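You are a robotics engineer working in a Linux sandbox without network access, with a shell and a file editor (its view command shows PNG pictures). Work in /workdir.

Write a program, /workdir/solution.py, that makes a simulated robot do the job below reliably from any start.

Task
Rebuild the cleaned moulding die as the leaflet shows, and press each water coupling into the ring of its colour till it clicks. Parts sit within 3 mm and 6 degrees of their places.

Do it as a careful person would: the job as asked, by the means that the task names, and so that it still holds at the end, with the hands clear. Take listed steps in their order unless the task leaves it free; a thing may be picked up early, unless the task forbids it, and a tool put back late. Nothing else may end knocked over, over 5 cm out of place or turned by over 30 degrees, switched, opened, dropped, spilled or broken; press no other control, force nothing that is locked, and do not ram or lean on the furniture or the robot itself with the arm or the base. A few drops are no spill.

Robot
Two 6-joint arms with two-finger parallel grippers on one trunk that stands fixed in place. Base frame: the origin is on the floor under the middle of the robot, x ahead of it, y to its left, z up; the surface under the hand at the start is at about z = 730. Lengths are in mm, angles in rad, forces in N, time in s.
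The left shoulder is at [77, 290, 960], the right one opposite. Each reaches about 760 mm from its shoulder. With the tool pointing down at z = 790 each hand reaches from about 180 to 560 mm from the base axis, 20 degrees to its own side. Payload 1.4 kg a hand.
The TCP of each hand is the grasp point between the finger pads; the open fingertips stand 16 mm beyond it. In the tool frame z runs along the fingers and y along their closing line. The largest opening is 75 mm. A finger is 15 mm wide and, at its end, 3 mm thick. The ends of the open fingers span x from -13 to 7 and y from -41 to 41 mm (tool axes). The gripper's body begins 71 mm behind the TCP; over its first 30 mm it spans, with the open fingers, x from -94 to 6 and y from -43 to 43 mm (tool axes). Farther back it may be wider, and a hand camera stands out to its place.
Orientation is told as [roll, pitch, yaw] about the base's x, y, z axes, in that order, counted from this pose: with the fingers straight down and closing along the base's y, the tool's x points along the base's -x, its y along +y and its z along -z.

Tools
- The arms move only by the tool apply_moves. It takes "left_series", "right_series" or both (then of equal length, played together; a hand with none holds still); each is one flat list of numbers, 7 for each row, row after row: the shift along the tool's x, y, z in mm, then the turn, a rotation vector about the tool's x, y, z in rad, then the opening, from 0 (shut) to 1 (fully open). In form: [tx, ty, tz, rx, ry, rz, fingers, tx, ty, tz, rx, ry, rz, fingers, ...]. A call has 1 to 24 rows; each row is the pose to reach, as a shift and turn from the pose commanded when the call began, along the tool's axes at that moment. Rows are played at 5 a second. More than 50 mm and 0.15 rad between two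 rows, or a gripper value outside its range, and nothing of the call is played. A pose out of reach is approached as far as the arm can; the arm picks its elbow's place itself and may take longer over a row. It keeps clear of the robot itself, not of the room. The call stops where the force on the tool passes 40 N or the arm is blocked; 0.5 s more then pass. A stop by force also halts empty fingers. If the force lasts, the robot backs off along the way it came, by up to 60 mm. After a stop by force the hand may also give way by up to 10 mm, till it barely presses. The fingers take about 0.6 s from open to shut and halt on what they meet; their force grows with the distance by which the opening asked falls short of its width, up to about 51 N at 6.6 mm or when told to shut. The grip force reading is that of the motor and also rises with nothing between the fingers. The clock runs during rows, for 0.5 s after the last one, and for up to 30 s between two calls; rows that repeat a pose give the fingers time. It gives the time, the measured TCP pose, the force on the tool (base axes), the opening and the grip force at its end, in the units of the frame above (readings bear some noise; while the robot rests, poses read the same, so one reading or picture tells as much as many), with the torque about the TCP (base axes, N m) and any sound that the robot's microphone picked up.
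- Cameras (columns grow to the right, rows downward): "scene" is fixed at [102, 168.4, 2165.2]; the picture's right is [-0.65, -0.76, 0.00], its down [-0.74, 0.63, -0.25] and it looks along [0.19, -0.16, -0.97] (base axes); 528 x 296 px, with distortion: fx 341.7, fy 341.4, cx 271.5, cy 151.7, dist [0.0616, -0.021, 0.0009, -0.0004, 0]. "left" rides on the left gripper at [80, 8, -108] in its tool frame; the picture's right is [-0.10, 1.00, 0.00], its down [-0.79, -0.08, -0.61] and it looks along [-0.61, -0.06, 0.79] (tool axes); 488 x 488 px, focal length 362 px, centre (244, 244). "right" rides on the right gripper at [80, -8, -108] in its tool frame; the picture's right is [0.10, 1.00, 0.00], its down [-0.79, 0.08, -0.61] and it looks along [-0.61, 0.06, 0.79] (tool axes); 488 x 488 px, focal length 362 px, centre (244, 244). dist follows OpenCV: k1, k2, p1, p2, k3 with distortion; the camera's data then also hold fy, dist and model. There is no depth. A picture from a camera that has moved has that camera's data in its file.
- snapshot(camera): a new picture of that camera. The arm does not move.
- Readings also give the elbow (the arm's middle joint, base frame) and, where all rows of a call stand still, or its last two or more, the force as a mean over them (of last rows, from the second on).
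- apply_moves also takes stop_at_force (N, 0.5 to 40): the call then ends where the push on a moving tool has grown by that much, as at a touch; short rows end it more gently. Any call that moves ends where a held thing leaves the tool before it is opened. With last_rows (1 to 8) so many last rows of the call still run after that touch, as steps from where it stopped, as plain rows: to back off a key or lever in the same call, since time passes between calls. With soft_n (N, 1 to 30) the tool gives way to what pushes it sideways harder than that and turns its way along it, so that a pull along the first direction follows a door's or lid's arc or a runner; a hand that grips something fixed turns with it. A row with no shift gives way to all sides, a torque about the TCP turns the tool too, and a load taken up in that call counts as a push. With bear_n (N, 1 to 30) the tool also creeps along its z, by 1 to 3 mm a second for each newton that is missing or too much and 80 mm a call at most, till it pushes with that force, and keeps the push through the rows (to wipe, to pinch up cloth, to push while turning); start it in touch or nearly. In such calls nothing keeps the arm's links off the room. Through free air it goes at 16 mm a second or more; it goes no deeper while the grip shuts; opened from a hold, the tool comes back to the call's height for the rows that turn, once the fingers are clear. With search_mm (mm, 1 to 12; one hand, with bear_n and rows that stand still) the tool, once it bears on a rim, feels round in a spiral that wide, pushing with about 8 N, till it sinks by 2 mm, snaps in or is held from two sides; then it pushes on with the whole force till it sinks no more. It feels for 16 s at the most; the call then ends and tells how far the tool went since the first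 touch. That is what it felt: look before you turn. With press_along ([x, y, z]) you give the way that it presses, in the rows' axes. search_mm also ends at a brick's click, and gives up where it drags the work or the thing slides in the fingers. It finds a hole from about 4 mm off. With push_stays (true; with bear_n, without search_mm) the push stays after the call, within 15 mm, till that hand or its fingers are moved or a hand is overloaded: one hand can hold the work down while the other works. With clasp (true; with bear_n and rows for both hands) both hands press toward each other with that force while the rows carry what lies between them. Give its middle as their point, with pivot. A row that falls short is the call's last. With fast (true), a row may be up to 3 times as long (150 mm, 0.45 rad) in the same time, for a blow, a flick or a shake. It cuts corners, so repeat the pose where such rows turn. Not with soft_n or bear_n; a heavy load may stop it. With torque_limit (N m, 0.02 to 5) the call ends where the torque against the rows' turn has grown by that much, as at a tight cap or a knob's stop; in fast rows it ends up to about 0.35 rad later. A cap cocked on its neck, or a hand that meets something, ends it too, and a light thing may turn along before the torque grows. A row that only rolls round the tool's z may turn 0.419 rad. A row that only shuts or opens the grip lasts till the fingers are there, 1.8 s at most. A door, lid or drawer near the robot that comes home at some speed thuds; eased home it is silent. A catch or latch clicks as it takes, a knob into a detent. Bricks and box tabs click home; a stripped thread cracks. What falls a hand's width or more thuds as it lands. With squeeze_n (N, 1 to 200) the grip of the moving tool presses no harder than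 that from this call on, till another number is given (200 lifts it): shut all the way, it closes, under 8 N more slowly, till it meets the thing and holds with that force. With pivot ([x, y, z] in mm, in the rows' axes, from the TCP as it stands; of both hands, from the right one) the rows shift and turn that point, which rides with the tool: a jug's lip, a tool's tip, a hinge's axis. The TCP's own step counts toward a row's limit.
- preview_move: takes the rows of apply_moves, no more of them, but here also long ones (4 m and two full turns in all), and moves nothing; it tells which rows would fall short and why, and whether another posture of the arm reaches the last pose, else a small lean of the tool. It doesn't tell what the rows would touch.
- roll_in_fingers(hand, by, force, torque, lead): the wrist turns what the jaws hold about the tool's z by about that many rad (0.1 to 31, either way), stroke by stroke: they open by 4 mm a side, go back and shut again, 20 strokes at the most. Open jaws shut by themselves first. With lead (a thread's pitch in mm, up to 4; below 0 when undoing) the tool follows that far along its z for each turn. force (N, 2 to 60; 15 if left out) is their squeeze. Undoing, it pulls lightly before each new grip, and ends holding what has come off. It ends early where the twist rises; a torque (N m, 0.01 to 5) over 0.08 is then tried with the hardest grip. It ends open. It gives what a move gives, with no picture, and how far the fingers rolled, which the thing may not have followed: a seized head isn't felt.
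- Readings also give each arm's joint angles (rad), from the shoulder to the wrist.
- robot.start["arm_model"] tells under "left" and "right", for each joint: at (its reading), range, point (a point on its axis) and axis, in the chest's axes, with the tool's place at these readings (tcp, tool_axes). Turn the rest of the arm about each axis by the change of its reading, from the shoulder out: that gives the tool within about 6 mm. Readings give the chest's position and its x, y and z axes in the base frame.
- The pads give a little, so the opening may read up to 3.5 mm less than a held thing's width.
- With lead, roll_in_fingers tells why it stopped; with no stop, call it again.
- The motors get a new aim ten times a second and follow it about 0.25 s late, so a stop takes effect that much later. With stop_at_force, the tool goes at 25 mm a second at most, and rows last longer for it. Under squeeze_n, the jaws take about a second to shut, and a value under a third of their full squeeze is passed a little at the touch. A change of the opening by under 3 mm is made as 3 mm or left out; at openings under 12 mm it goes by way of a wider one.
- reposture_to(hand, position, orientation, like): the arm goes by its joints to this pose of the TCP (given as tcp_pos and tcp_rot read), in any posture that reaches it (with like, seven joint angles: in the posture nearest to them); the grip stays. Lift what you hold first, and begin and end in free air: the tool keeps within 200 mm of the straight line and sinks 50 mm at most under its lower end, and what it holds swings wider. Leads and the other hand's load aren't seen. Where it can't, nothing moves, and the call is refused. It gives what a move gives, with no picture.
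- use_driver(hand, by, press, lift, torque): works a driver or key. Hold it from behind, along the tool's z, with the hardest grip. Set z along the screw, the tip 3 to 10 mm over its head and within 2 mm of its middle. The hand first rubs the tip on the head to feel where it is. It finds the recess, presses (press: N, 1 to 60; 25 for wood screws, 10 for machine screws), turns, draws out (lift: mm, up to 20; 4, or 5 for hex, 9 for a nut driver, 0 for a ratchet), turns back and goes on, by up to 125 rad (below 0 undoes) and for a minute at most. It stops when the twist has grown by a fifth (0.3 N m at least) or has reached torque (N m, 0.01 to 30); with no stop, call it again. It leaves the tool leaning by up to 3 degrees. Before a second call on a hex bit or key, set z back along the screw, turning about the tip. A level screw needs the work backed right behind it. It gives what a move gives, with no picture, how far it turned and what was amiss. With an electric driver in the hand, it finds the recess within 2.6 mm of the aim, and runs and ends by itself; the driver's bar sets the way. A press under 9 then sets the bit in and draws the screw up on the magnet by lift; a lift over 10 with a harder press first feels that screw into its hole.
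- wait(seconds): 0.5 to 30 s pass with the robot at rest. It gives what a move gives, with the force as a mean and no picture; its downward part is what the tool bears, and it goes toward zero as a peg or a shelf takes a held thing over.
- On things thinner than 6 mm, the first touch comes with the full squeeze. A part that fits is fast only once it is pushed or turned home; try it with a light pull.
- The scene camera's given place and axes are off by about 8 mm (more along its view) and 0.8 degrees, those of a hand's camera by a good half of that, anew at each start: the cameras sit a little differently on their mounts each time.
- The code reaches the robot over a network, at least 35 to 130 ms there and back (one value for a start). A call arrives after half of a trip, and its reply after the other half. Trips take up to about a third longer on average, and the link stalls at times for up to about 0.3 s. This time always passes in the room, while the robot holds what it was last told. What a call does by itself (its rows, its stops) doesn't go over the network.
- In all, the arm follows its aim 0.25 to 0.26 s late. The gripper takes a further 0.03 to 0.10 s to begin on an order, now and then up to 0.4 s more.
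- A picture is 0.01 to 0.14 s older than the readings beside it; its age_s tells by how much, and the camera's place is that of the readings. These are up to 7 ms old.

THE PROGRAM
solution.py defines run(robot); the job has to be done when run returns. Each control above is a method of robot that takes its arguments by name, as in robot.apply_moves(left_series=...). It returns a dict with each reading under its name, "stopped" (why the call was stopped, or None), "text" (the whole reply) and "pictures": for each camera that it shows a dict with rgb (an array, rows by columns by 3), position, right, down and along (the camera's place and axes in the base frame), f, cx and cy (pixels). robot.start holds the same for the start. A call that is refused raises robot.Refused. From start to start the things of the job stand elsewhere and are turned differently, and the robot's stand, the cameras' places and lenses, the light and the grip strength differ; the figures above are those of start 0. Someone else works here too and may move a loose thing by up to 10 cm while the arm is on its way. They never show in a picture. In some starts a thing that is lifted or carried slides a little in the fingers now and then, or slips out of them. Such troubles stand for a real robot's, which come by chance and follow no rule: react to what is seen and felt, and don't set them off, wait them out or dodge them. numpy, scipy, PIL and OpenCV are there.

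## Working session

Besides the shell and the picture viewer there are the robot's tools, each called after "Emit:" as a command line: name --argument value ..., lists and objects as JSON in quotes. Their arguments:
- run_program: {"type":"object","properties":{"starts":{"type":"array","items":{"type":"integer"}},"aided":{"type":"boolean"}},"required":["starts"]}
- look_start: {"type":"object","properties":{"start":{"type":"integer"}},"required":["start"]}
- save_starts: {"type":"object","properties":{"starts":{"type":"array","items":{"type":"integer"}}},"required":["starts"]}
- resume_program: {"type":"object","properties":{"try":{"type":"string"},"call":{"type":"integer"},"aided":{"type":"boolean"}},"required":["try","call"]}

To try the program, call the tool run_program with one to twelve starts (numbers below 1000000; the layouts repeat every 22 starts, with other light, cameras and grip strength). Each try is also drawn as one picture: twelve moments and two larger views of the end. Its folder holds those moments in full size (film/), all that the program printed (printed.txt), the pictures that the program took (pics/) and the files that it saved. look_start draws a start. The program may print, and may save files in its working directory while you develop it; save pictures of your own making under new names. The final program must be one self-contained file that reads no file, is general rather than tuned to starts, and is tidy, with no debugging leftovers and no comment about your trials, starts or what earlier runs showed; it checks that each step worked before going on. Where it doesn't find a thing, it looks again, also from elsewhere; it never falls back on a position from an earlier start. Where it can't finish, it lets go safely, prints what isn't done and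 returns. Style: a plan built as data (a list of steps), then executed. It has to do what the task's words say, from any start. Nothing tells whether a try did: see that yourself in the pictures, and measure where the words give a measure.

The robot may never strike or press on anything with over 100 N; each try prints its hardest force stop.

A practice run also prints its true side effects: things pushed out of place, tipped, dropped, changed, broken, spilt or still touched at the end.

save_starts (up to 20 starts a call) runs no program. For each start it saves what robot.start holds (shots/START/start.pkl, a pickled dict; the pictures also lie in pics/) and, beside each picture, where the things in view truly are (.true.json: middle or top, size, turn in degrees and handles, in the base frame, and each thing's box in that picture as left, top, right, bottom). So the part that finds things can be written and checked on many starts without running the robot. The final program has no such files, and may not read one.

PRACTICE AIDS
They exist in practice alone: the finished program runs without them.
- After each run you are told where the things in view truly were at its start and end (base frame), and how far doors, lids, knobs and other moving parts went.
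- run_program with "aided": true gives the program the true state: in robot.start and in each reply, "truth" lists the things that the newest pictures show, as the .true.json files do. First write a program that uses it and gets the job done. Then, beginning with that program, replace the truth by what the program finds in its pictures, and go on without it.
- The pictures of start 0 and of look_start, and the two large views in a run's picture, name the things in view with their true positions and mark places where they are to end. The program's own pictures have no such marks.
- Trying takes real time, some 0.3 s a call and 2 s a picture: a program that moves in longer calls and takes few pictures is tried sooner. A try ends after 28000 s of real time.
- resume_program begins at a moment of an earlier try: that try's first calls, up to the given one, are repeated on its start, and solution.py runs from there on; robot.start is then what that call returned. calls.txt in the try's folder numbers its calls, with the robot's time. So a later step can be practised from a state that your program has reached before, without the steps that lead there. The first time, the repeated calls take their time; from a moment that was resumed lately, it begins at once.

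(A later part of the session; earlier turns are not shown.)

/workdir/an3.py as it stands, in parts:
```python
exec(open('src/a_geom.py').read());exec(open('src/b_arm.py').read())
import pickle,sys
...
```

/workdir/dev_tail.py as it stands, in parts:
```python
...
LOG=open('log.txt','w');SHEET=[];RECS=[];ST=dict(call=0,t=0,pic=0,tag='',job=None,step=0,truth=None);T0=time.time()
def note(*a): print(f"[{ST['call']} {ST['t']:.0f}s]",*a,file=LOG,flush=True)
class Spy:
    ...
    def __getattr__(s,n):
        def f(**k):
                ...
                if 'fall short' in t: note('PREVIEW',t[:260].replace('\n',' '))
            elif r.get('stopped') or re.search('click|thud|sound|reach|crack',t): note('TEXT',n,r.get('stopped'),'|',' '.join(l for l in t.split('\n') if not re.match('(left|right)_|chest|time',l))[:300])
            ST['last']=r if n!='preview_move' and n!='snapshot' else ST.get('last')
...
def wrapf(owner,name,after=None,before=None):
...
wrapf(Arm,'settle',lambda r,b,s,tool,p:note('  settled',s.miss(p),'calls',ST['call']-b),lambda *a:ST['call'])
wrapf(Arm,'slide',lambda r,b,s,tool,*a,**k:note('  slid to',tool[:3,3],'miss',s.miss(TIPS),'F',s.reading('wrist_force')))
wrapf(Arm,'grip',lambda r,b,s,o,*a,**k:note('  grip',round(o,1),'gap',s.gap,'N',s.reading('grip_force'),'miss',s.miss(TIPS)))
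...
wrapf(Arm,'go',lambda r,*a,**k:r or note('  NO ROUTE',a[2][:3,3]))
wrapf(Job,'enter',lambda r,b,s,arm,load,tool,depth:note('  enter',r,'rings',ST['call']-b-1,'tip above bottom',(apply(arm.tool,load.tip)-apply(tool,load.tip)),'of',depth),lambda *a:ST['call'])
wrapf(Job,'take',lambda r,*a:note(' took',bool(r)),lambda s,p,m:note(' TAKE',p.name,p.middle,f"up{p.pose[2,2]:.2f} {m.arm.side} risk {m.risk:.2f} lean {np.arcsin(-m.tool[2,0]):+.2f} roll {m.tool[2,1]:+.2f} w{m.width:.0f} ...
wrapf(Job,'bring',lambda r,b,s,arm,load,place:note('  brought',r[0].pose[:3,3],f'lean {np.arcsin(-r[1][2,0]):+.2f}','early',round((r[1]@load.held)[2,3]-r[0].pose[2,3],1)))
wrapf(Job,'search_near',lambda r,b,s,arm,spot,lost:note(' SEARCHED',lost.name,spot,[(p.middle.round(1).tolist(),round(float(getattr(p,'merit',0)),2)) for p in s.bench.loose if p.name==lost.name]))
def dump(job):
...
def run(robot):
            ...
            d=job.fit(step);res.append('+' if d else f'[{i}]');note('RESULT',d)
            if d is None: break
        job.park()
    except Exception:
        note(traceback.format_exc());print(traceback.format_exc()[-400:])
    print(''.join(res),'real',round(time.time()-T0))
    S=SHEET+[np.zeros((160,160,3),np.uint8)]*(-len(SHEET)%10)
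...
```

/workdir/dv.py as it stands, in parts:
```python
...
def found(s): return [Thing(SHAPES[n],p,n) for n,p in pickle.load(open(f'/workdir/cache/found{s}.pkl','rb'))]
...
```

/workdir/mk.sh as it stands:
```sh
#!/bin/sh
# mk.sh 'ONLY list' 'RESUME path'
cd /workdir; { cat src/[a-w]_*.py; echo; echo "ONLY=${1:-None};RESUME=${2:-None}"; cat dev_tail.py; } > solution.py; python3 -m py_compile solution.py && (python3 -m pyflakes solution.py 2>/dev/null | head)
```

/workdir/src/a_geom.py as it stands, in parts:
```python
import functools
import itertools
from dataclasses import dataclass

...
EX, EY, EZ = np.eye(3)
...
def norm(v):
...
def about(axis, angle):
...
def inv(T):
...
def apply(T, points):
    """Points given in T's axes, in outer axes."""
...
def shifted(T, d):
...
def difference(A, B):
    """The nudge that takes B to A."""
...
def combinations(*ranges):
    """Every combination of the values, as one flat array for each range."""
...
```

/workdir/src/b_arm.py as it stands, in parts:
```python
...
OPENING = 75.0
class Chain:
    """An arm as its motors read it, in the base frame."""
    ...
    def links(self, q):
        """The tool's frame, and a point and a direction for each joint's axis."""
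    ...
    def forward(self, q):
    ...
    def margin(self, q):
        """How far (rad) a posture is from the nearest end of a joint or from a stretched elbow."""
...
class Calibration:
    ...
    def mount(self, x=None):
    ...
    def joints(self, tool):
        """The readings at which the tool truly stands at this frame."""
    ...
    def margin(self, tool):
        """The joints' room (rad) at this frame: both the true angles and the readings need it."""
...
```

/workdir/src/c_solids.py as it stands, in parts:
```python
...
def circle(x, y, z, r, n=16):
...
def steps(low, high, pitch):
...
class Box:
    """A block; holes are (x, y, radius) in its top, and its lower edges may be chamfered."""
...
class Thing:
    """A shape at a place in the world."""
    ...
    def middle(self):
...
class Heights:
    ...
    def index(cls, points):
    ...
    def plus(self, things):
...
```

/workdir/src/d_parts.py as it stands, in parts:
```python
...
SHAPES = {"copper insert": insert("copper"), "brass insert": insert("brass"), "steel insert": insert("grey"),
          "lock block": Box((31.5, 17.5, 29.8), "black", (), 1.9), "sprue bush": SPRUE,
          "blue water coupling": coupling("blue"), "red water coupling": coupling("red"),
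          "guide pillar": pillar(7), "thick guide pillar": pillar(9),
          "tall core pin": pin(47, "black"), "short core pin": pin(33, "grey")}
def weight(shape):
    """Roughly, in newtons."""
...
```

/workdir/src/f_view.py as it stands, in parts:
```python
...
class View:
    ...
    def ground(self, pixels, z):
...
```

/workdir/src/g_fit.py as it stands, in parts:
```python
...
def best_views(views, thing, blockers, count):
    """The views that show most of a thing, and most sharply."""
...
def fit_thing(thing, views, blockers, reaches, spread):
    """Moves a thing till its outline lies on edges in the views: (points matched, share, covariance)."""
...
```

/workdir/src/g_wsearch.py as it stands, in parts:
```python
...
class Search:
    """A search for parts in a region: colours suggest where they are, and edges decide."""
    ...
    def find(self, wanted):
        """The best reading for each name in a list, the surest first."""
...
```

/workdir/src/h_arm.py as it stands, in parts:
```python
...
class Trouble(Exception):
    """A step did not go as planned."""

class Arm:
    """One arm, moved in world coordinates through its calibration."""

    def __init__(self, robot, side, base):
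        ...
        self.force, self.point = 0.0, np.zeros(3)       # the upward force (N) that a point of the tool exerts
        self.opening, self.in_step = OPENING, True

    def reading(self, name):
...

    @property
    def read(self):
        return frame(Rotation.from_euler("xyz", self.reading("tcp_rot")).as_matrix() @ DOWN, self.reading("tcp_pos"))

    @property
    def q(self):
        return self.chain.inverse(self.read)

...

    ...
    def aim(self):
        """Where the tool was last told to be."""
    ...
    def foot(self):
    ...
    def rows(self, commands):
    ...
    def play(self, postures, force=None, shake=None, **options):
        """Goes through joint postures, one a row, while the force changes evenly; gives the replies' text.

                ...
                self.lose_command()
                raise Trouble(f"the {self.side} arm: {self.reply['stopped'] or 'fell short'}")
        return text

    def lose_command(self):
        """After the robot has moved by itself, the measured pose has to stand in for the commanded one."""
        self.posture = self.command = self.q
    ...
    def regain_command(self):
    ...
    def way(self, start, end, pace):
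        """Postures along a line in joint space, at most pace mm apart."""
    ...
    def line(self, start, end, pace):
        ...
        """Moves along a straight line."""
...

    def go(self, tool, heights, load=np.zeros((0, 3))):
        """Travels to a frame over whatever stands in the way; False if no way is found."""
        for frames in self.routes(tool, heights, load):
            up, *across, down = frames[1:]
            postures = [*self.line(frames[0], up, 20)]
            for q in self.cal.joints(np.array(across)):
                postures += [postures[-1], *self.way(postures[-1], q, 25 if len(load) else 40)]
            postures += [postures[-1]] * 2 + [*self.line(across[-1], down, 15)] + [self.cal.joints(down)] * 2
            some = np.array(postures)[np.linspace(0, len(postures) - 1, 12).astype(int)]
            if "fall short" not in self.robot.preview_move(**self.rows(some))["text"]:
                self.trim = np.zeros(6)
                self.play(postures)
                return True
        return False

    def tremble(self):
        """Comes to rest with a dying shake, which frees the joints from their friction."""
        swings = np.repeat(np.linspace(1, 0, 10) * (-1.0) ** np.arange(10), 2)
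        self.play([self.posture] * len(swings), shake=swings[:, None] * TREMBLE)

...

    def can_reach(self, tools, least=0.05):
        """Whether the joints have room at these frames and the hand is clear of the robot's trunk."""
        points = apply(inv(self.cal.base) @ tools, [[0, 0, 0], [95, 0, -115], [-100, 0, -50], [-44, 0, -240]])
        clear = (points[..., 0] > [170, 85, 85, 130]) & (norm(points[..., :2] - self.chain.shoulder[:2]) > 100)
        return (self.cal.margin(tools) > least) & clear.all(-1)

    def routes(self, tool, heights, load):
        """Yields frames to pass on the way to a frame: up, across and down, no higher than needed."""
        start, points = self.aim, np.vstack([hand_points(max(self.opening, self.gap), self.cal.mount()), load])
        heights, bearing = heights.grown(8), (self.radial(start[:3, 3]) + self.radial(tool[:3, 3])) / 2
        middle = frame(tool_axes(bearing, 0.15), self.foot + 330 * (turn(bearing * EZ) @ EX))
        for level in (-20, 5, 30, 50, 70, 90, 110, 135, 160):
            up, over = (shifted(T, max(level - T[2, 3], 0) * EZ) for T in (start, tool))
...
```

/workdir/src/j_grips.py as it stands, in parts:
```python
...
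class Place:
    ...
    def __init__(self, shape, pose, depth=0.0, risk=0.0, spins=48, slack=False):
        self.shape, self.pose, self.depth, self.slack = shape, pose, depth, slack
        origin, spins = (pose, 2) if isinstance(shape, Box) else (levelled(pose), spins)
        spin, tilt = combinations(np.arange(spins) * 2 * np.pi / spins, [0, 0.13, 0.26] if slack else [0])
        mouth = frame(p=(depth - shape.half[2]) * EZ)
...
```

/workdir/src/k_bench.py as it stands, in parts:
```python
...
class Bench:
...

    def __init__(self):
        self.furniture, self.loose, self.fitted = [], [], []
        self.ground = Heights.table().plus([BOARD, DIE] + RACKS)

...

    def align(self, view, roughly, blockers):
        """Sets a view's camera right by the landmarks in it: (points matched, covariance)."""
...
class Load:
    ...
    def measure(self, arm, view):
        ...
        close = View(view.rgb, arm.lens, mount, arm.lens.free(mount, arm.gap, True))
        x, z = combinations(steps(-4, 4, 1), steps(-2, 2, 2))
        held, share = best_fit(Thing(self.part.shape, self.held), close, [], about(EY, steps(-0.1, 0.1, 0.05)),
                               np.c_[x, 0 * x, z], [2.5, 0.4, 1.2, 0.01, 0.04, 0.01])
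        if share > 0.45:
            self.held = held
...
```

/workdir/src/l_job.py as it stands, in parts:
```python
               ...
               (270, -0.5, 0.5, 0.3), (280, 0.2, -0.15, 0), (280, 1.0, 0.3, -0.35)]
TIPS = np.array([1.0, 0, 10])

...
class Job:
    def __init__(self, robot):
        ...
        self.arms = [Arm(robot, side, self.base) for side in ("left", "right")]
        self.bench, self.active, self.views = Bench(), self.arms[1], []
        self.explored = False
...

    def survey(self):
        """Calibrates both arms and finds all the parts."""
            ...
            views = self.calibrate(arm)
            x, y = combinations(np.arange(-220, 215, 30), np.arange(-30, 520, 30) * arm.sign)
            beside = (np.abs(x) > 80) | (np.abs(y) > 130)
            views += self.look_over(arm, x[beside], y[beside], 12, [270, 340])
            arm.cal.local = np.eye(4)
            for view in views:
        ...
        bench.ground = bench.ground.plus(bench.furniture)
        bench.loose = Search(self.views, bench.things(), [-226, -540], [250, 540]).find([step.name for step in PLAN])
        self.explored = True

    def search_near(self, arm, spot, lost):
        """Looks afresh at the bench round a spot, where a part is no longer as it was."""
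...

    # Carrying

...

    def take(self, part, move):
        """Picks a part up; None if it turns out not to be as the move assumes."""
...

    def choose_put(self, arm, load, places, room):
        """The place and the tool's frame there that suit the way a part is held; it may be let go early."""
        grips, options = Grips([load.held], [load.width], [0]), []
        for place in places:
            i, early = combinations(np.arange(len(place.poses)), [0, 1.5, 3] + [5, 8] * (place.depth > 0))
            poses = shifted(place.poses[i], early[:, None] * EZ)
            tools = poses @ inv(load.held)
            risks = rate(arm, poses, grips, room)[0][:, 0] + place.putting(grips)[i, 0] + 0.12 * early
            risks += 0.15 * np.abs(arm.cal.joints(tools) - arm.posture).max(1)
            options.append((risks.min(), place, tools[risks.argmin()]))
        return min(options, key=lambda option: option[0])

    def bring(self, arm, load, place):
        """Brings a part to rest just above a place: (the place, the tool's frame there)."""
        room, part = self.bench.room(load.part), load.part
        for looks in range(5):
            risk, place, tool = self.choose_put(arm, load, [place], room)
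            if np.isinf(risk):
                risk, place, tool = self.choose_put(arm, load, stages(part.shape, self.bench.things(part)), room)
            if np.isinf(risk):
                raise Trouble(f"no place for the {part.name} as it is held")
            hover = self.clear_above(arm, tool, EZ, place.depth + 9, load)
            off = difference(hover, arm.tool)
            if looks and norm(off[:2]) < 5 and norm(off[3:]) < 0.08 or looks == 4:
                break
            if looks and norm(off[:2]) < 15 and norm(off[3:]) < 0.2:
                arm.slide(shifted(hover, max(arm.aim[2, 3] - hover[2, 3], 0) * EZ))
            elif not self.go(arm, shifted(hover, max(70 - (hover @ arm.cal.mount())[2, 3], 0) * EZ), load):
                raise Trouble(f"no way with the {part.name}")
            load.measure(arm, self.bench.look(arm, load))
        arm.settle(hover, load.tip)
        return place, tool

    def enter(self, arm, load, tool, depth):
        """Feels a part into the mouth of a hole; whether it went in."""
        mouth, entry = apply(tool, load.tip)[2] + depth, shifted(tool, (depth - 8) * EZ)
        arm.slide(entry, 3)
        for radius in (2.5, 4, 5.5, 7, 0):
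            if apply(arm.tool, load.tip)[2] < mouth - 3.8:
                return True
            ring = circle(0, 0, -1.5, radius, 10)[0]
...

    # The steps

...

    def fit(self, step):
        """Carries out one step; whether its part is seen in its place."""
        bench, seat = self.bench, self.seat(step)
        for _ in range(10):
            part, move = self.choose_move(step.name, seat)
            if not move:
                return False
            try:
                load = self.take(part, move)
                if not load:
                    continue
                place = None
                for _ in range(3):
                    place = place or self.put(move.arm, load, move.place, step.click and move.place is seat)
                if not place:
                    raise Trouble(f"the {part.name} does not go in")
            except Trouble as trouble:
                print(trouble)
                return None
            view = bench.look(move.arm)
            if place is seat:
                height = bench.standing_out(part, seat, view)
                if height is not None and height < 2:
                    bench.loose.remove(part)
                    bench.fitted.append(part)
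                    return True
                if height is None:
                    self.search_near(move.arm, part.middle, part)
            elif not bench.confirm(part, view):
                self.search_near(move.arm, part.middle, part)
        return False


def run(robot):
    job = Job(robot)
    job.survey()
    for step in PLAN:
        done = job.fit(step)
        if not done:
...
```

```bash
cd /workdir && cat runs/014_start2/log.txt; cat > an4.py <<'EOF'
exec(open('src/a_geom.py').read());exec(open('src/b_arm.py').read())
import pickle,sys,re,collections
st,P=pickle.load(open('runs/014_start2/prev.pkl','rb'))
print(collections.Counter(re.sub(r'[\d.]+|row (\d, )*','',t)[:170] for s,q,t in P).most_common(8))
EOF
python3 an4.py
```

```text
left go [ -1.8   3.9  -0.5]
left settled [  0.6  -0.1   2.8]
[[ -0.6   0.6   0.2   0.2  -0.2  -0.0   0.4]
 [  0.6  -0.6  -0.2   0.0   0.3  -0.1   0.2]
 [  1.3   2.0  -0.4  -0.9  -1.8  -0.6   0.5]]
 up [  0.7  -0.6   2.3]
left settled [  0.2  -0.1   0.3]
[[ -0.6  -0.6  -0.4  -0.1  -0.6  -0.4  -0.0]
 [ -0.8   0.6   0.6  -0.4   0.5   0.3  -0.1]
 [  1.9  -0.2  -0.7  -0.7  -0.9  -0.2   0.4]]
 up [  1.7  -0.8   3.2]
 down [ -0.2   0.1  -1.2]
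left go [  0.5  -0.2  -0.1]
left settled [  0.4   0.1   0.1]
[[  0.6   0.6   0.3   0.5   0.3  -0.2  -0.2]
 [ -0.6   0.6   0.6   0.4  -0.3  -0.4  -0.3]
 [  1.9   1.2   0.0   0.6   0.9  -0.6   0.2]]
 up [ -0.3  -0.1  -1.6]
left settled [  0.8  -0.1   2.3]
[[  0.7   0.5   0.5  -0.2   0.6   0.0  -0.4]
 [  0.7  -0.2  -0.2  -0.3  -0.3  -0.1  -0.2]
 [  1.6   1.7   0.3   0.1   1.0   0.8  -0.5]]
 up [ -0.8   0.3  -1.8]
 down [  1.2  -1.2   2.0]
left go [ -0.9  -0.4  -0.6]
left settled [ -0.2   0.1   0.9]
[[  1.3   0.8   0.3   0.3  -0.1  -0.4   0.0]
 [  0.1  -0.1   0.3  -0.1   0.1  -0.1   0.3]
 [  1.8   0.4   0.2   0.3  -0.5   0.5  -0.0]]
 up [ -0.0  -0.1  -1.3]
left settled [  0.9   0.0   0.1]
[[  0.7   0.8   0.2   0.1   0.8  -0.3   0.7]
 [  0.3   0.3   0.1   0.2  -0.1  -0.1  -0.3]
 [  1.9   1.1   0.3   0.3   0.4  -0.2   0.1]]
 up [ -2.4  -0.6  -1.8]
 down [  0.3  -0.1   1.4]
real 87.90179133415222
right go [  2.2  -0.7  -1.8]
right settled [  0.2   0.4   0.8]
[[ -0.1   0.6  -0.2  -0.6   0.1  -0.3   0.1]
 [ -0.2   0.8  -0.3   0.2  -0.0  -0.6   0.1]
 [  0.2   2.0   0.2  -0.1  -0.1  -0.7   0.6]]
 up [  0.4   0.9   0.4]
right settled [ -0.3  -0.2   1.2]
[[  1.5  -1.0   0.5  -0.6  -0.3  -0.2   0.5]
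 [  1.1  -0.2  -0.8  -0.4  -0.6  -0.1   0.5]
 [  2.5   0.1  -0.0  -1.3  -1.5  -0.1   0.8]]
 up [  1.1   1.5   2.0]
 down [  0.5   0.1   0.6]
right go [  0.0   0.6   0.3]
right settled [  0.4   0.1   0.5]
[[  0.3   0.4  -0.2   0.4   0.0  -0.4   0.2]
 [  0.0   0.5   0.2   0.8   0.3   0.7   0.1]
 [  0.3   0.9   0.2   0.2   1.0   0.2  -0.1]]
 up [ -0.4   0.1  -0.5]
right settled [ -0.9  -0.5  -0.4]
[[ -1.1  -0.4   0.3   0.7   0.2   0.4  -0.1]
 [  0.8   0.4  -0.1   0.3  -0.0  -0.3  -0.4]
 [ -0.5   0.6  -0.2   0.1  -0.3   0.7   0.2]]
 up [  0.1  -0.4  -1.9]
 down [  1.0   1.3   0.5]
right go [ -0.3   0.3  -1.9]
right settled [ -0.7  -0.1  -0.6]
[[ -1.6  -0.3   0.3   0.6   0.4  -0.7   0.6]
 [ -0.4   0.4  -0.2  -0.1   0.0   0.0   0.3]
 [  0.6   0.6   0.0  -0.4   0.7   0.1  -0.4]]
 up [ -1.4   0.1  -2.5]
right settled [  0.4  -0.5   0.2]
[[  0.7   0.8  -0.2   0.1  -0.1  -0.8   0.3]
 [ -0.3  -0.3  -0.3  -0.2   0.6   0.5  -0.1]
 [  1.7   0.5   0.5   0.1   0.1  -0.4   0.3]]
 up [  1.4  -0.1  -1.9]
 down [  0.6   0.3   1.0]
real 237.08024883270264
[('every is in reach', 266), ("right hand would fall short:  (: the arm would meet the robot's body; short by  mm and  rad; no clear posture reaches the last pose from here)", 74), ("right hand would fall short:  (: the arm would meet the robot's body; short by  mm and  rad; no clear posture reaches the last pose from here; it does with the tool turne", 31), ("left hand would fall short:  (: the arm would meet the robot's body; short by  mm and  rad; no clear posture reaches the last pose from here)", 13), ("left hand would fall short:  (: the arm would meet the robot's body; short by  mm and  rad; no clear posture reaches the last pose from here; it does with the tool turned", 6)]
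```

```bash
cd /workdir && cat > an4.py <<'EOF'
exec(open('src/a_geom.py').read());exec(open('src/b_arm.py').read())
import pickle,sys,re,collections
st,P=pickle.load(open('runs/014_start2/prev.pkl','rb'))
C={s:Chain(st,s) for s in('left','right')}
X=[];Y=[]
for s,q,t in P:
    T,pts,ax=C[s].links(q);hand=apply(T,[[0,0,0],[80,0,-108],[-94,0,-71],[-44,0,-150]])
    m=np.array([1,-1 if s=='left' else 1,1]);X.append(np.vstack([pts,hand])*m);Y.append('body' in t)
X=np.array(X);Y=np.array(Y)
print(X[0].round())
names='j1 j2 elbow j4 j5 j6 tcp cam back mid'.split()
im=np.full((2*330,5*330,3),255,np.uint8)
for k,n in enumerate(names):
    ox,oy=k%5*330,k//5*330
    cv2.putText(im,n,(ox+5,oy+15),0,.5,(0,0,0))
    for g in range(-400,401,100): cv2.line(im,(ox+int(165-g*.4),oy),(ox+int(165-g*.4),oy+330),(225,225,225) if g else (150,150,150))
    for g in range(0,601,100): cv2.line(im,(ox,oy+int(300-g*.5)),(ox+330,oy+int(300-g*.5)),(225,225,225) if g else (150,150,150))
    for p,y in zip(X[:,k],Y): cv2.circle(im,(ox+int(165-p[1]*.4),oy+int(300-p[0]*.5)),2,(0,0,255) if y else (0,160,0),-1)
cv2.imwrite('v/body.png',im)
pickle.dump((X,Y),open('cache/body.pkl','wb'))
EOF
python3 an4.py
```

```text
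[[  60. -300.  919.]
 [  72. -284.  960.]
 [   6. -366. 1202.]
 [ 152. -186. 1102.]
 [ 189. -139. 1043.]
 [ 172. -161.  998.]
 [ 197. -175.  863.]
 [ 176. -277.  948.]
 [ 183.  -99.  951.]
 [ 168. -165. 1016.]]
```

View /workdir/v/body.png

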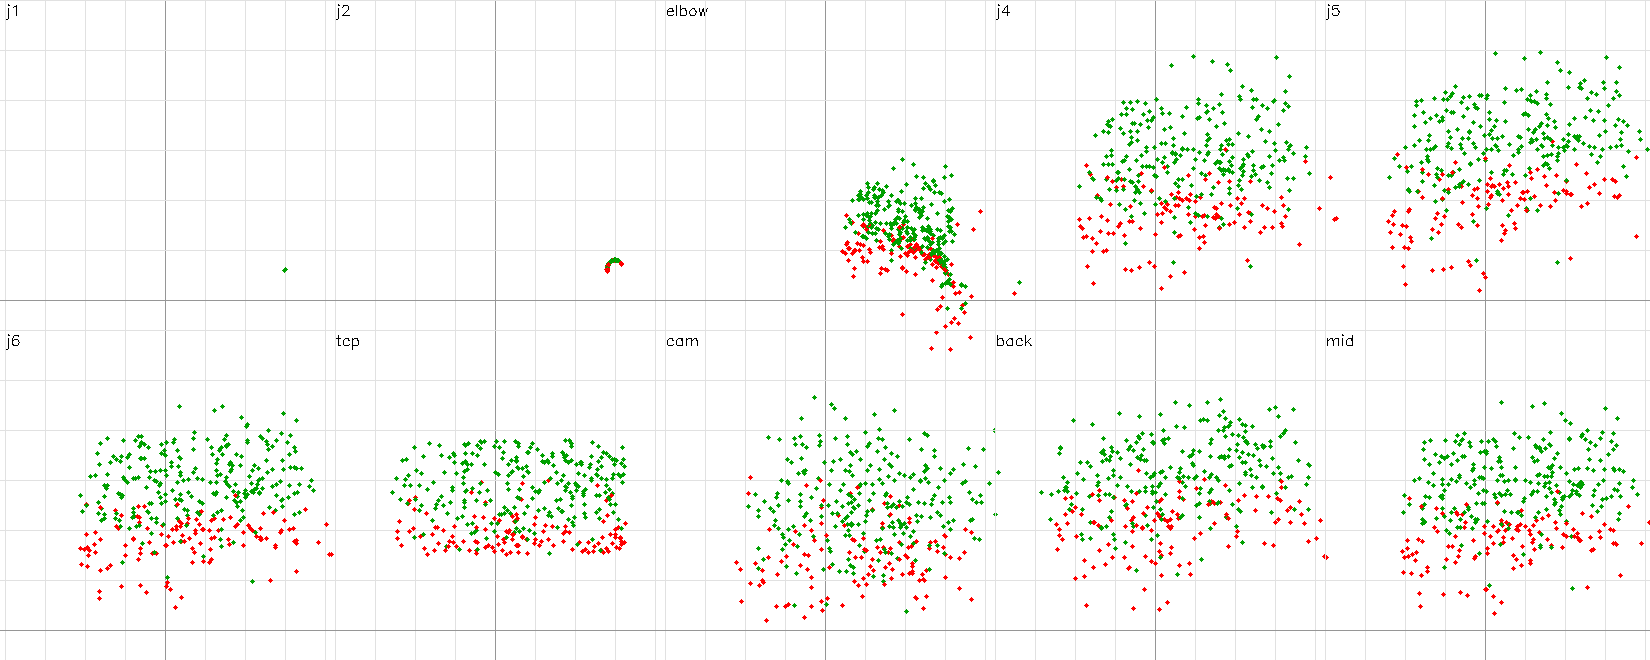

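```bash
cd /workdir && cat > an5.py <<'EOF'
exec(open('src/a_geom.py').read());exec(open('src/b_arm.py').read())
import pickle
from scipy.optimize import differential_evolution
np.set_printoptions(precision=1,suppress=True,linewidth=170)
st,P=pickle.load(open('runs/014_start2/prev.pkl','rb'))
C={s:Chain(st,s) for s in('left','right')}
T=np.array([C[s].forward(q) for s,q,t in P]);Y=np.array(['body' in t for s,q,t in P]);S=np.array([1 if s=='right' else -1 for s,q,t in P])
L=np.array([C[s].links(q)[1] for s,q,t in P])
H=apply(T,[[0,0,0],[-44,0,-70],[-44,0,-150],[-44,0,-220],[80,0,-108]]);H=np.concatenate([H,L[:,3:4],(L[:,3:4]+L[:,2:3])/2],1)
def d(x):
    z0,z1,x0=x[:3];dz=np.maximum(np.maximum(z0-H[...,2],H[...,2]-z1),0)
    return (np.hypot(np.maximum(H[...,0]-x0,0),dz)-x[3:10]).min(1)
def loss(x): m=d(x)*np.where(Y,-1,1);return np.log1p(np.exp(-np.clip(m/4,-8,30))).sum()
r=differential_evolution(loss,[(500,950),(800,1200),(0,160)]+[(0,160)]*7,seed=0,maxiter=300,tol=1e-3)
print(r.x,r.fun,((d(r.x)<0)!=Y).sum());D=d(r.x)
for i in np.nonzero((D<0)!=Y)[0]: print(Y[i],round(D[i]),T[i,:3,3]*[1,S[i],1],P[i][1],P[i][2][28:130])
EOF
python3 an5.py
```

```text
[854.1 824.  145.5  68.3  91.7  40.6 121.5  43.   98.   83.5] 46.88449375665215 17
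True 12 [ 216.3 -272.4  861.1] [ 0.1 -0.7  2.8  0.6  1.6  0.4] row 7, 8 (row 7: the arm would meet the robot's body; short by 23.0 mm and 0.105 rad; no clear posture
False -4 [199.9 -85.4 819.5] [0.8 0.1 2.5 0.4 1.4 1.2] 
True 8 [295.5  33.6 754.8] [1.2 0.8 1.6 0.7 2.3 1.4] row 7, 8 (row 7: the arm would meet the robot's body; short by 16.0 mm and 0.07 rad; no clear posture 
False 0 [195.5 -48.5 807.9] [0.9 0.5 1.9 0.8 1.4 0.3] 
False -1 [197.5   1.3 866.6] [ 0.8  0.4  1.9  1.   0.7 -2. ] 
True 4 [ 204.3 -309.3  865.5] [ 0.5 -0.5  2.7  0.9  1.8 -1.1]  row 8 (row 8: the arm would meet the robot's body; short by 5.0 mm and 0.035 rad; no clear posture re
True 19 [ 229.9 -281.1  847.5] [ 0.  -0.5  2.8  0.5  1.6  0.4]  row 7, 8 (row 7: the arm would meet the robot's body; short by 14.0 mm and 0.052 rad; no clear postur
False -7 [182.5  21.1 872.9] [1.5 0.1 2.3 0.2 2.5 1.2] 
False -2 [ 152.1 -137.1  889.7] [ 1.1 -0.1  2.3  1.   1.4 -1. ] 
True 0 [ 184.8 -313.1  879.9] [-0.2 -0.8  2.7  0.9  1.6  0.5]  row 7, 8 (row 7: the arm would meet the robot's body; short by 10.0 mm and 0.052 rad; no clear postur
True 0 [223.6 -57.3 802.8] [ 0.8  0.1  2.7 -0.2  1.  -0.9]  row 8 (row 8: the arm would meet the robot's body; short by 5.0 mm and 0.052 rad; no clear posture re
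True 13 [ 182.5 -313.9  896.2] [-1.  -0.2  2.6  1.1  1.2  0.8]  row 8 (row 8: the arm would meet the robot's body; short by 5.0 mm and 0.105 rad; no clear posture re
False -2 [203.4 -70.  821.2] [0.8 0.4 2.  0.8 1.5 0.9] 
True 1 [ 288.1 -257.   807.3] [ 0.7  0.   3.  -0.5  2.6  1. ]  row 6, 7, 8 (row 6: the arm would meet the robot's body; short by 13.0 mm and 0.122 rad; no clear pos
False -25 [301.  222.9 762.9] [ 1.2  1.   1.7 -0.4  2.   0.2] 
True 6 [155.7 -39.6 897.1] [ 1.7  0.2  2.2  0.9  2.2 -1.1]  row 8 (row 8: the arm would meet the robot's body; short by 5.0 mm and 0.052 rad; no clear posture re
False -6 [161.4  89.4 883.7] [ 1.3  0.1  2.3 -0.   1.5  0.1] 
```

```bash
cd /workdir && cat >> dv.py <<'EOF'

def restore(path):
    c=pickle.load(open(path,'rb'));robot=type('R',(),{'start':c['start']})();job=Job(robot);b=job.bench
    b.furniture=[Thing(Box(z,'grey'),p,n) for n,p,z in c['furn']];b.ground=b.ground.plus(b.furniture)
    b.loose,b.fitted=([Thing(SHAPES[n],p,n) for n,p,z in c[k]] for k in('loose','fitted'));job.explored=True;job.active=None
    for a,d in zip(job.arms,c['arms']):
        d=dict(d);vars(a.cal).update(d.pop('cal'));a.lens.gain=d.pop('gain');vars(a).update(d)
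    return job
EOF
cat > t6.py <<'EOF'
exec(open('dv.py').read())
job=restore('runs/012_start0/ck3_197.pkl');p,m=job.choose_move('short core pin',job.seat(PLAN[3]));a=m.arm
for T in (m.tool,shifted(m.tool,25*EZ)):
    q=a.cal.joints(T);R=a.chain.forward(q);print(q,'\nread',apply(R,[[0,0,0],[-44,0,-70],[-44,0,-220],[80,0,-108]]),'\ntrue',apply(inv(a.cal.foot(a.cal.x))@T,[[0,0,0],[-44,0,-70],[-44,0,-220],[80,0,-108]]))
print(a.cal.x[:12])
EOF
python3 t6.py
```

```text
[ 1.389  0.925  1.33   0.699  1.617 -1.466] 
read [[200.55  181.035 775.741]
 [152.911 181.455 843.315]
 [141.066 155.136 990.513]
 [268.589 138.991 883.755]] 
true [[231.373 132.778 758.043]
 [188.519 143.74  827.895]
 [187.869 143.231 977.893]
 [308.269 112.046 866.308]]
[ 1.389  0.881  1.305  0.768  1.617 -1.466] 
read [[ 200.407  180.753  800.798]
 [ 152.772  181.182  868.375]
 [ 140.936  154.886 1015.577]
 [ 268.452  138.724  908.814]] 
true [[ 231.274  132.693  783.043]
 [ 188.42   143.655  852.895]
 [ 187.77   143.146 1002.893]
 [ 308.17   111.961  891.307]]
[ 0.001 -0.019  0.02   0.172 -0.041 -0.029 -1.061 -1.434  6.88  -0.009  0.016  0.004]
```

```bash
cd /workdir && ls runs/012_start0/pics | tail -8; python3 - <<'EOF'
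import cv2,glob,numpy as np
f=sorted(glob.glob('/workdir/runs/012_start0/pics/*_left.png'))[-4:]
cv2.imwrite('/workdir/v/a.png',np.hstack([cv2.imread(x) for x in f]));print(f)
EOF
```

```text
182_left.json
182_left.png
195_left.json
195_left.png
210_left.json
210_left.png
227_left.json
227_left.png
['/workdir/runs/012_start0/pics/182_left.png', '/workdir/runs/012_start0/pics/195_left.png', '/workdir/runs/012_start0/pics/210_left.png', '/workdir/runs/012_start0/pics/227_left.png']
```

View /workdir/v/a.png

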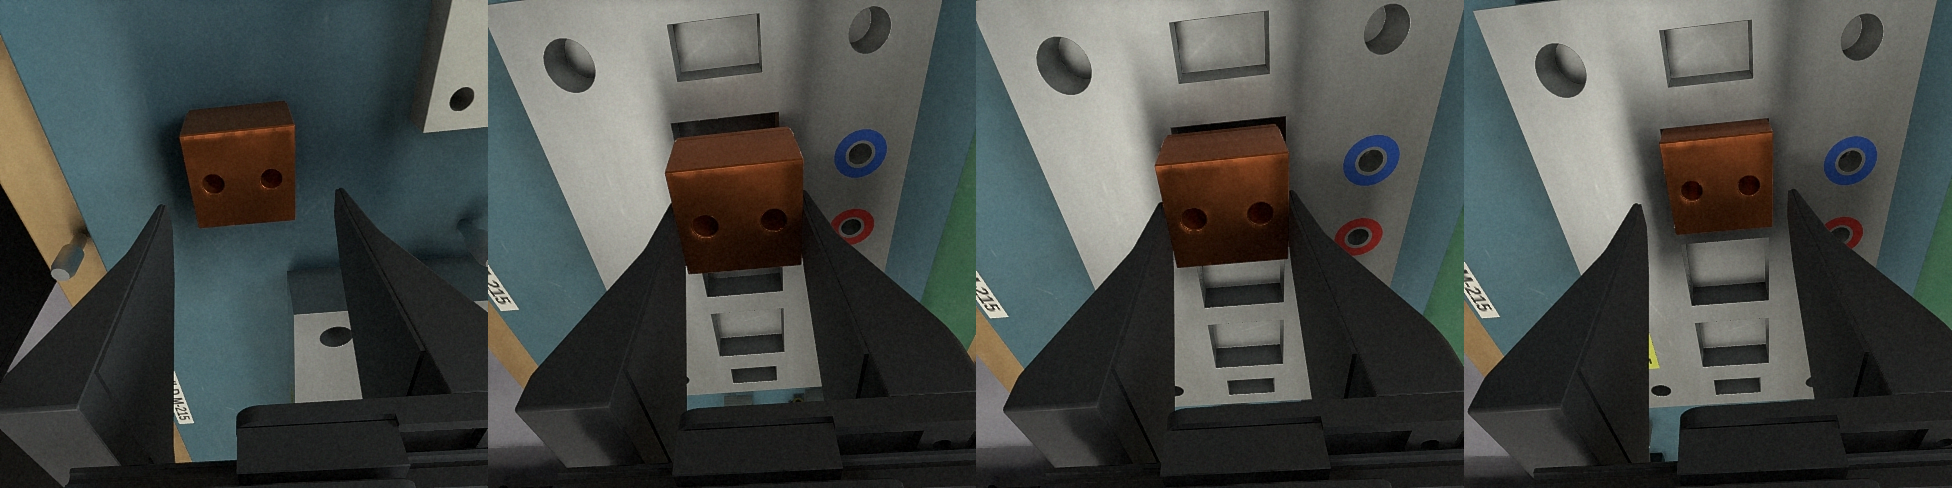

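```bash
cd /workdir && python3 - <<'EOF'
s=open('src/h_arm.py').read()
a=s.index('    def can_reach(self');b=s.index('    def routes(self')
s=s[:a]+'''    def can_reach(self, tools, least=0.05):
        """Whether the joints have room at these frames, the hand is clear of the robot and none was refused."""
        room = trunk_room(inv(self.cal.foot(self.cal.x)) @ tools, self.chain.shoulder)
        good = (self.cal.margin(tools) > least) & (room > 0)
        close = good & (room < 60)
        if close.any():
            good[close] = trunk_room(self.chain.forward(self.cal.joints(tools[close])), self.chain.shoulder) > 0
        for refused in self.refused:
            good &= (norm(tools[:, :3, 3] - refused[:3, 3]) > 60) | ((tools[:, :3, :3] * refused[:3, :3]).sum((1, 2)) < 2.9)
        return good

'''+s[b:]
a=s.index('    def go(self');b=s.index('    def tremble(self')
s=s[:a]+'''    def go(self, tool, heights, load=np.zeros((0, 3))):
        """Travels to a frame over whatever stands in the way; False if no way is found."""
        if not self.in_step:
            self.regain_command()
        for start, up, *across, down in itertools.islice(self.routes(tool, heights, load), 5):
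            postures = [*self.line(start, up, 20)]
            for q in self.cal.joints(np.array(across)):
                postures += [postures[-1], *self.way(postures[-1], q, 25 if len(load) else 40)]
            postures += [postures[-1]] * 2 + [*self.line(across[-1], down, 15)] + [self.cal.joints(down)] * 2
            some = np.array(postures)[np.linspace(0, len(postures) - 1, 20).astype(int)]
            if "fall short" not in self.robot.preview_move(**self.rows(some))["text"]:
                self.trim = np.zeros(6)
                self.play(postures)
                return True
        self.refused.append(tool)
        return False

'''+s[b:]
s=s.replace('''class Arm:
''','''def trunk_room(tools, shoulder):
    """How far the hand, at frames in the base frame, stays from the robot's cross-beam and its own foot."""
    points = apply(tools, [[0, 0, 0], [-44, 0, -70], [-44, 0, -220], [80, 0, -108]])
    beam = np.hypot(np.maximum(points[..., 0] - 145, 0), points[..., 2] - 840) - [72, 96, 126, 48]
    return np.minimum(beam, norm(points[..., :2] - shoulder[:2]) - [135, 160, 150, 100]).min(-1)


class Arm:
''')
s=s.replace("self.opening, self.in_step = OPENING, True","self.opening, self.in_step, self.refused = OPENING, True, []")
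s=s.replace('''                raise Trouble(f"the {self.side} arm: {self.reply['stopped'] or 'fell short'}")
        return text
''','''                raise Trouble(f"the {self.side} arm: {self.reply['stopped'] or 'fell short'}")
        if self.opening == 0 and self.empty:
            raise Trouble(f"the {self.side} hand is empty")
        return text
''')
s=s.replace('''    @property
    def tool(self):''','''    @property
    def empty(self):
        return self.gap < 3

    @property
    def tool(self):''')
open('src/h_arm.py','w').write(s)

s=open('src/l_job.py').read()
a=s.index('    def search_near(self');b=s.index('    # Carrying')
s=s[:a]+'''    def search_near(self, arm, spot, lost=None, reach=130):
        """Looks afresh at the bench round a spot, and finds again the parts that are no longer as they were."""
        bench = self.bench
        x, y = combinations(*[c + steps(-reach, reach, 26) for c in spot[:2]])
        near = (np.hypot(x - spot[0], y - spot[1]) < reach) & (x > -230) & (x < 215)
        bench.loose = [part for part in bench.loose if part is not lost]
        arm.opening = OPENING
        views = self.look_over(arm, x[near], y[near], 7, [220, 290])
        bench.search(views, np.maximum(spot[:2] - reach - 20, [-230, -600]), spot[:2] + reach + 20)

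    def search_all(self):
        """Looks over the whole bench again."""
        views = [view for arm in self.arms for view in self.look_over_side(arm)]
        self.bench.search(views, *BENCH_AREA)

'''+s[b:]
s=s.replace('''            x, y = combinations(np.arange(-220, 215, 30), np.arange(-30, 520, 30) * arm.sign)
            beside = (np.abs(x) > 80) | (np.abs(y) > 130)
            views += self.look_over(arm, x[beside], y[beside], 12, [270, 340])
''','''            views += self.look_over_side(arm)
''').replace('''    def survey(self):''','''    def look_over_side(self, arm):
        x, y = combinations(np.arange(-220, 215, 30), np.arange(-30, 520, 30) * arm.sign)
        beside = (np.abs(x) > 80) | (np.abs(y) > 130) | self.explored
        arm.opening = OPENING
        return self.look_over(arm, x[beside], y[beside], 12, [270, 340])

    def survey(self):''')
s=s.replace('''        bench.loose = Search(self.views, bench.things(), [-226, -540], [250, 540]).find([step.name for step in PLAN])
''','''        bench.search(self.views, *BENCH_AREA)
''').replace("Bench(), self.arms[1], []","Bench([step.name for step in PLAN]), self.arms[1], []").replace("TIPS = np","BENCH_AREA = [-226, -540], [250, 540]\nTIPS = np")
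a=s.index('    def take(self');b=s.index('    def choose_put')
s=s[:a]+'''    def back_off(self, arm, load=None):
        """Draws the hand up after a stop."""
        with contextlib.suppress(Trouble):
            arm.slide(self.clear_above(arm, arm.aim, way_out(arm.aim), 25, load), 6)

    def take(self, part, move):
        """Picks a part up; None if it turns out not to be as the move assumes."""
        arm, before = move.arm, part.pose
        arm.opening = min(move.width + 2 * move.play, OPENING)
        hover = self.clear_above(arm, move.tool, way_out(move.tool), 25)
        if not self.go(arm, hover):
            return None
        if not self.bench.confirm(part, self.bench.look(arm)):
            self.search_near(arm, part.middle, part)
            return None
        if norm(difference(part.pose, before) * [1, 1, 1, 20, 20, 20]) > 3.5:
            return None
        hover, tool = part.pose @ inv(before) @ np.array([hover, move.tool])
        arm.settle(hover, TIPS)
        arm.creep(tool, TIPS)
        if norm(arm.miss(TIPS)) > 4:
            raise Trouble(f"something is in the way at the {part.name}")
        shift = apply(inv(arm.tool), part.middle) - move.held[:3, 3]
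        load = Load(part, shifted(move.held, shift * [1, 0, 1]), move.width)
        arm.grip(0, 3)
        if not -4.5 < arm.gap - move.width < 2.5:
            raise Trouble(f"the grip on the {part.name} is not as it should be")
        arm.point, load.rise = load.held[:3, 3], hover[2, 3] - tool[2, 3]
        return load

'''+s[b:]
a=s.index('    def choose_put');b=s.index('    # The steps')
s=s[:a]+'''    def choose_put(self, arm, load, places, room):
        """The place and the tool's frame there that suit the way a part is held; it may be let go early."""
        grips, options = Grips([load.held], [load.width], [0]), [(np.inf, None, None)]
        for place in places:
            i, early = combinations(np.arange(len(place.poses)), [0, 1.5, 3] + [5, 8] * (place.depth > 0))
            poses = shifted(place.poses[i], early[:, None] * EZ)
            tools = poses @ inv(load.held)
            risks = rate(arm, poses, grips, room)[0][:, 0] + place.putting(grips)[i, 0] + 0.12 * early
            risks += 0.15 * np.abs(arm.cal.joints(tools) - arm.posture).max(1)
            options.append((risks.min(), place, tools[risks.argmin()]))
        return min(options, key=lambda option: option[0])[1:]

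    def bring(self, arm, load, place):
        """Brings a part to rest just above a place, or else above any free one: (the place, the tool's frame there)."""
        room, part, looked = self.bench.room(load.part), load.part, False
        for tries_left in range(5, -1, -1):
            place, tool = self.choose_put(arm, load, [place] if place else [], room)
            if not place:
                place, tool = self.choose_put(arm, load, stages(part.shape, self.bench.things(part)), room)
            if not place:
                break
            hover = self.clear_above(arm, tool, EZ, place.depth + 13, load)
            off = difference(hover, arm.tool)
            if looked and (norm(off[:2]) < 5 and norm(off[3:]) < 0.08 or not tries_left):
                arm.settle(hover, load.tip)
                return place, tool
            if looked and norm(off[:2]) < 15 and norm(off[3:]) < 0.2:
                arm.slide(shifted(hover, max(arm.aim[2, 3] - hover[2, 3], 0) * EZ))
            elif not self.go(arm, shifted(hover, max(70 - (hover @ arm.cal.mount())[2, 3], 0) * EZ), load):
                looked = False
                continue
            looked = load.measure(arm, self.bench.look(arm, load))
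        raise Trouble(f"no place for the {part.name} as it is held")

    def enter(self, arm, load, tool, mouth):
        """Feels a part into the mouth of a hole; whether it went in."""
        def inside():
            return apply(arm.tool, load.tip)[2] < mouth - 3.5

        level = shifted(tool, (mouth - apply(tool, load.tip)[2]) * EZ)
        arm.creep(shifted(level, EZ), load.tip)
        arm.slide(shifted(level, -6 * EZ), 2)
        if not inside():
            arm.play([arm.posture] * 4, -4.0)
        if not inside():
            arm.play([arm.posture] * 2, 0.0)
            arm.feel(9)
        return inside()

    def press(self, arm):
        """Pushes straight down, harder and harder, till it clicks."""
        clicked = False
        for force in (8, 14, 20, 26, 32):
            clicked = clicked or "click" in arm.play([arm.posture] * 4, -force)
        arm.play([arm.posture] * 10, 0.0)
        return clicked

    def put(self, arm, load, place, click):
        """Puts a part down and lets go: the place that it went to, or None if it is still in the hand."""
        wanted, part = place, load.part
        place, tool = self.bring(arm, load, place)
        if place.depth and not place.slack:
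            if not self.enter(arm, load, tool, place.mouth):
                raise Trouble(f"the {part.name} does not go in")
            tool = shifted(arm.tool, (tool[2, 3] - arm.tool[2, 3]) * EZ)
            arm.slide(shifted(tool, -EZ), 3, -2.0 * bool(norm((tool @ load.held - place.pose)[2, 3:]) < 1))
        else:
            arm.creep(tool, load.tip)
            arm.play([arm.posture] * 2, 0.0)
        if click and place is wanted:
            self.press(arm)
        pose = tool @ load.held
        part.pose = place.pose if place.slack else shifted(pose, (place.pose[2, 3] - pose[2, 3]) * EZ)
        arm.play([arm.posture] * 2, 0.0)
        arm.grip(load.width + 10, 3)
        self.back_off(arm)
        return place

    def carry(self, part, move, click=False):
        """Takes a part and puts it down: the place that it went to, or None."""
        arm = move.arm
        try:
            load = self.take(part, move)
        except Trouble as trouble:
            print(trouble)
            arm.grip(move.width + 2 * move.play)
            self.back_off(arm)
            self.search_near(arm, part.middle, part)
            return None
        if not load:
            return None
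        for place in [move.place] * 3 + [None] * 3:
            try:
                arm.play([arm.posture] * 2, weight(part.shape))
                arm.slide(shifted(arm.aim, load.rise * EZ), 6)
                return self.put(arm, load, place, click)
            except Trouble as trouble:
                print(trouble)
                if arm.empty:
                    spot = apply(arm.tool, load.tip)
                    arm.force = 0.0
                    arm.grip(load.width + 10)
                    self.back_off(arm)
                    self.search_near(arm, spot, part)
                    return None
        raise Trouble(f"the {part.name} cannot be put down")

'''+s[b:]
a=s.index('    def fit(self')
s=s[:a]+'''    def fit(self, step):
        """Carries out one step; whether its part is seen in its place."""
        bench, seat, searched = self.bench, self.seat(step), False
        for arm in self.arms:
            arm.refused.clear()
        for _ in range(14):
            part, move = self.choose_move(step.name, seat)
            if not move:
                if searched or all(part.name != step.name for part in bench.missing_parts()):
                    return False
                searched = True
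                self.search_all()
                continue
            place = self.carry(part, move, step.click and move.place is seat)
            if not place:
                continue
            view = bench.look(move.arm)
            if place is seat:
                height = bench.standing_out(part, seat, view)
                if height is not None and height < 2:
                    bench.loose.remove(part)
                    bench.fitted.append(part)
                    return True
                if height is None:
                    self.search_near(move.arm, part.middle, part)
            elif not bench.confirm(part, view):
                self.search_near(move.arm, part.middle, part)
        return False


def run(robot):
    job = Job(robot)
    job.survey()
    for step in PLAN:
        if not job.fit(step):
            print("not done:", step.name)
    job.park()
'''
s=s.replace("all(part.name != step.name for part in bench.missing_parts())","step.name not in bench.missing()")
open('src/l_job.py','w').write(s)

s=open('src/k_bench.py').read()
s=s.replace('''    def __init__(self):
        self.furniture, self.loose, self.fitted = [], [], []
''','''    def __init__(self, names):
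        self.names, self.furniture, self.loose, self.fitted = names, [], [], []
''').replace('''    def align(self''','''    def missing(self):
        """The names of the parts whose places are not known."""
        return list((Counter(self.names) - Counter(part.name for part in self.loose + self.fitted)).elements())

    def search(self, views, low, high):
        """Checks the loose parts in a region against new views, and seeks those that are missing."""
        for part in [part for part in self.loose if (low < part.middle[:2]).all() and (part.middle[:2] < high).all()]:
            others, trial = self.things(part), Thing(part.shape, part.pose)
            count, share, _ = fit_thing(trial, best_views(views, part, others, 5), others, (3, 2), [1, 1, 1, 0.02, 0.02, 0.04])
            if 0 < share < 0.45 and count / share > 80:
                self.loose.remove(part)
        if self.missing():
            self.loose += [part for part in Search(views, self.things(), low, high).find(self.missing()) if part.merit > 0.5]

    def align(self''')
s=s.replace('''        x, z = combinations(steps(-4, 4, 1), steps(-2, 2, 2))
        held, share = best_fit(Thing(self.part.shape, self.held), close, [], about(EY, steps(-0.1, 0.1, 0.05)),
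                               np.c_[x, 0 * x, z], [2.5, 0.4, 1.2, 0.01, 0.04, 0.01])
''','''        x, z = combinations(steps(-6, 6, 1), steps(-4, 10, 1))
        held, share = best_fit(Thing(self.part.shape, self.held), close, [], about(EY, steps(-0.3, 0.3, 0.05)),
                               np.c_[x, 0 * x, z], [2.5, 0.4, 1.5, 0.01, 0.04, 0.01])
''')
open('src/k_bench.py','w').write(s)
s=open('src/j_grips.py').read()
s=s.replace("        self.shape, self.pose, self.depth, self.slack = shape, pose, depth, slack\n","        self.shape, self.pose, self.depth, self.slack = shape, pose, depth, slack\n        self.mouth = pose[2, 3] - shape.half[2] + depth\n")
open('src/j_grips.py','w').write(s)
s=open('src/a_geom.py').read().replace("import functools\nimport itertools\n","import contextlib\nimport functools\nimport itertools\nfrom collections import Counter\n");open('src/a_geom.py','w').write(s)

s=open('dev_tail.py').read()
s=s.replace("wrapf(Arm,'slide',lambda r,b,s,tool,*a,**k:note('  slid to',tool[:3,3],'miss',s.miss(TIPS),'F',s.reading('wrist_force')))",
"wrapf(Arm,'creep',lambda r,b,s,tool,p:note('  crept to',tool[:3,3],'miss',s.miss(p),'F',s.reading('wrist_force')))\nwrapf(Arm,'feel',lambda r,b,s,f:note('  FEEL moved',s.tool[:3,3]-b[:3,3],' '.join(l for l in s.reply['text'].split('\\n') if not re.match('(left|right)[_ ]|chest|time',l))[:300]),lambda s,f:s.tool)")
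a=s.index("wrapf(Job,'enter'");b=s.index("wrapf(Job,'take'")
s=s[:a]+"wrapf(Job,'enter',lambda r,b,s,arm,load,tool,mouth:note('  enter',r,'tip xy off',(apply(arm.tool,load.tip)-apply(tool,load.tip))[:2],'depth',round(mouth-apply(arm.tool,load.tip)[2],1),'F',arm.reading('wrist_force')))\n"+s[b:]
s=s.replace("lambda r,b,s,arm,spot,lost:note(' SEARCHED',lost.name,spot,[(p.middle.round(1).tolist(),round(float(getattr(p,'merit',0)),2)) for p in s.bench.loose if p.name==lost.name]))",
"lambda r,b,s,arm,spot,lost=None:note(' SEARCHED',lost and lost.name,spot,'new',[(p.name,p.middle.round(1).tolist(),round(p.pose[2,2],2),round(float(p.merit),2)) for p in s.bench.loose if p not in b],'missing',s.bench.missing()),lambda s,*a:list(s.bench.loose))")
s=s.replace("'(left|right)_|chest|time'","'(left|right)[_ ]|chest|time'")
s=s.replace("def note(*a)","_print=print\ndef print(*a,**k): _print(*a,**k) if k else note('PRINT',*a)\ndef note(*a)").replace("print(traceback.format_exc()[-400:])","_print(traceback.format_exc()[-400:])").replace("    print(''.join(res)","    _print(''.join(res)")
s=s.replace("            if d is None: break\n","")
open('dev_tail.py','w').write(s)
EOF
./mk.sh && echo ok
```

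```text
ok
```

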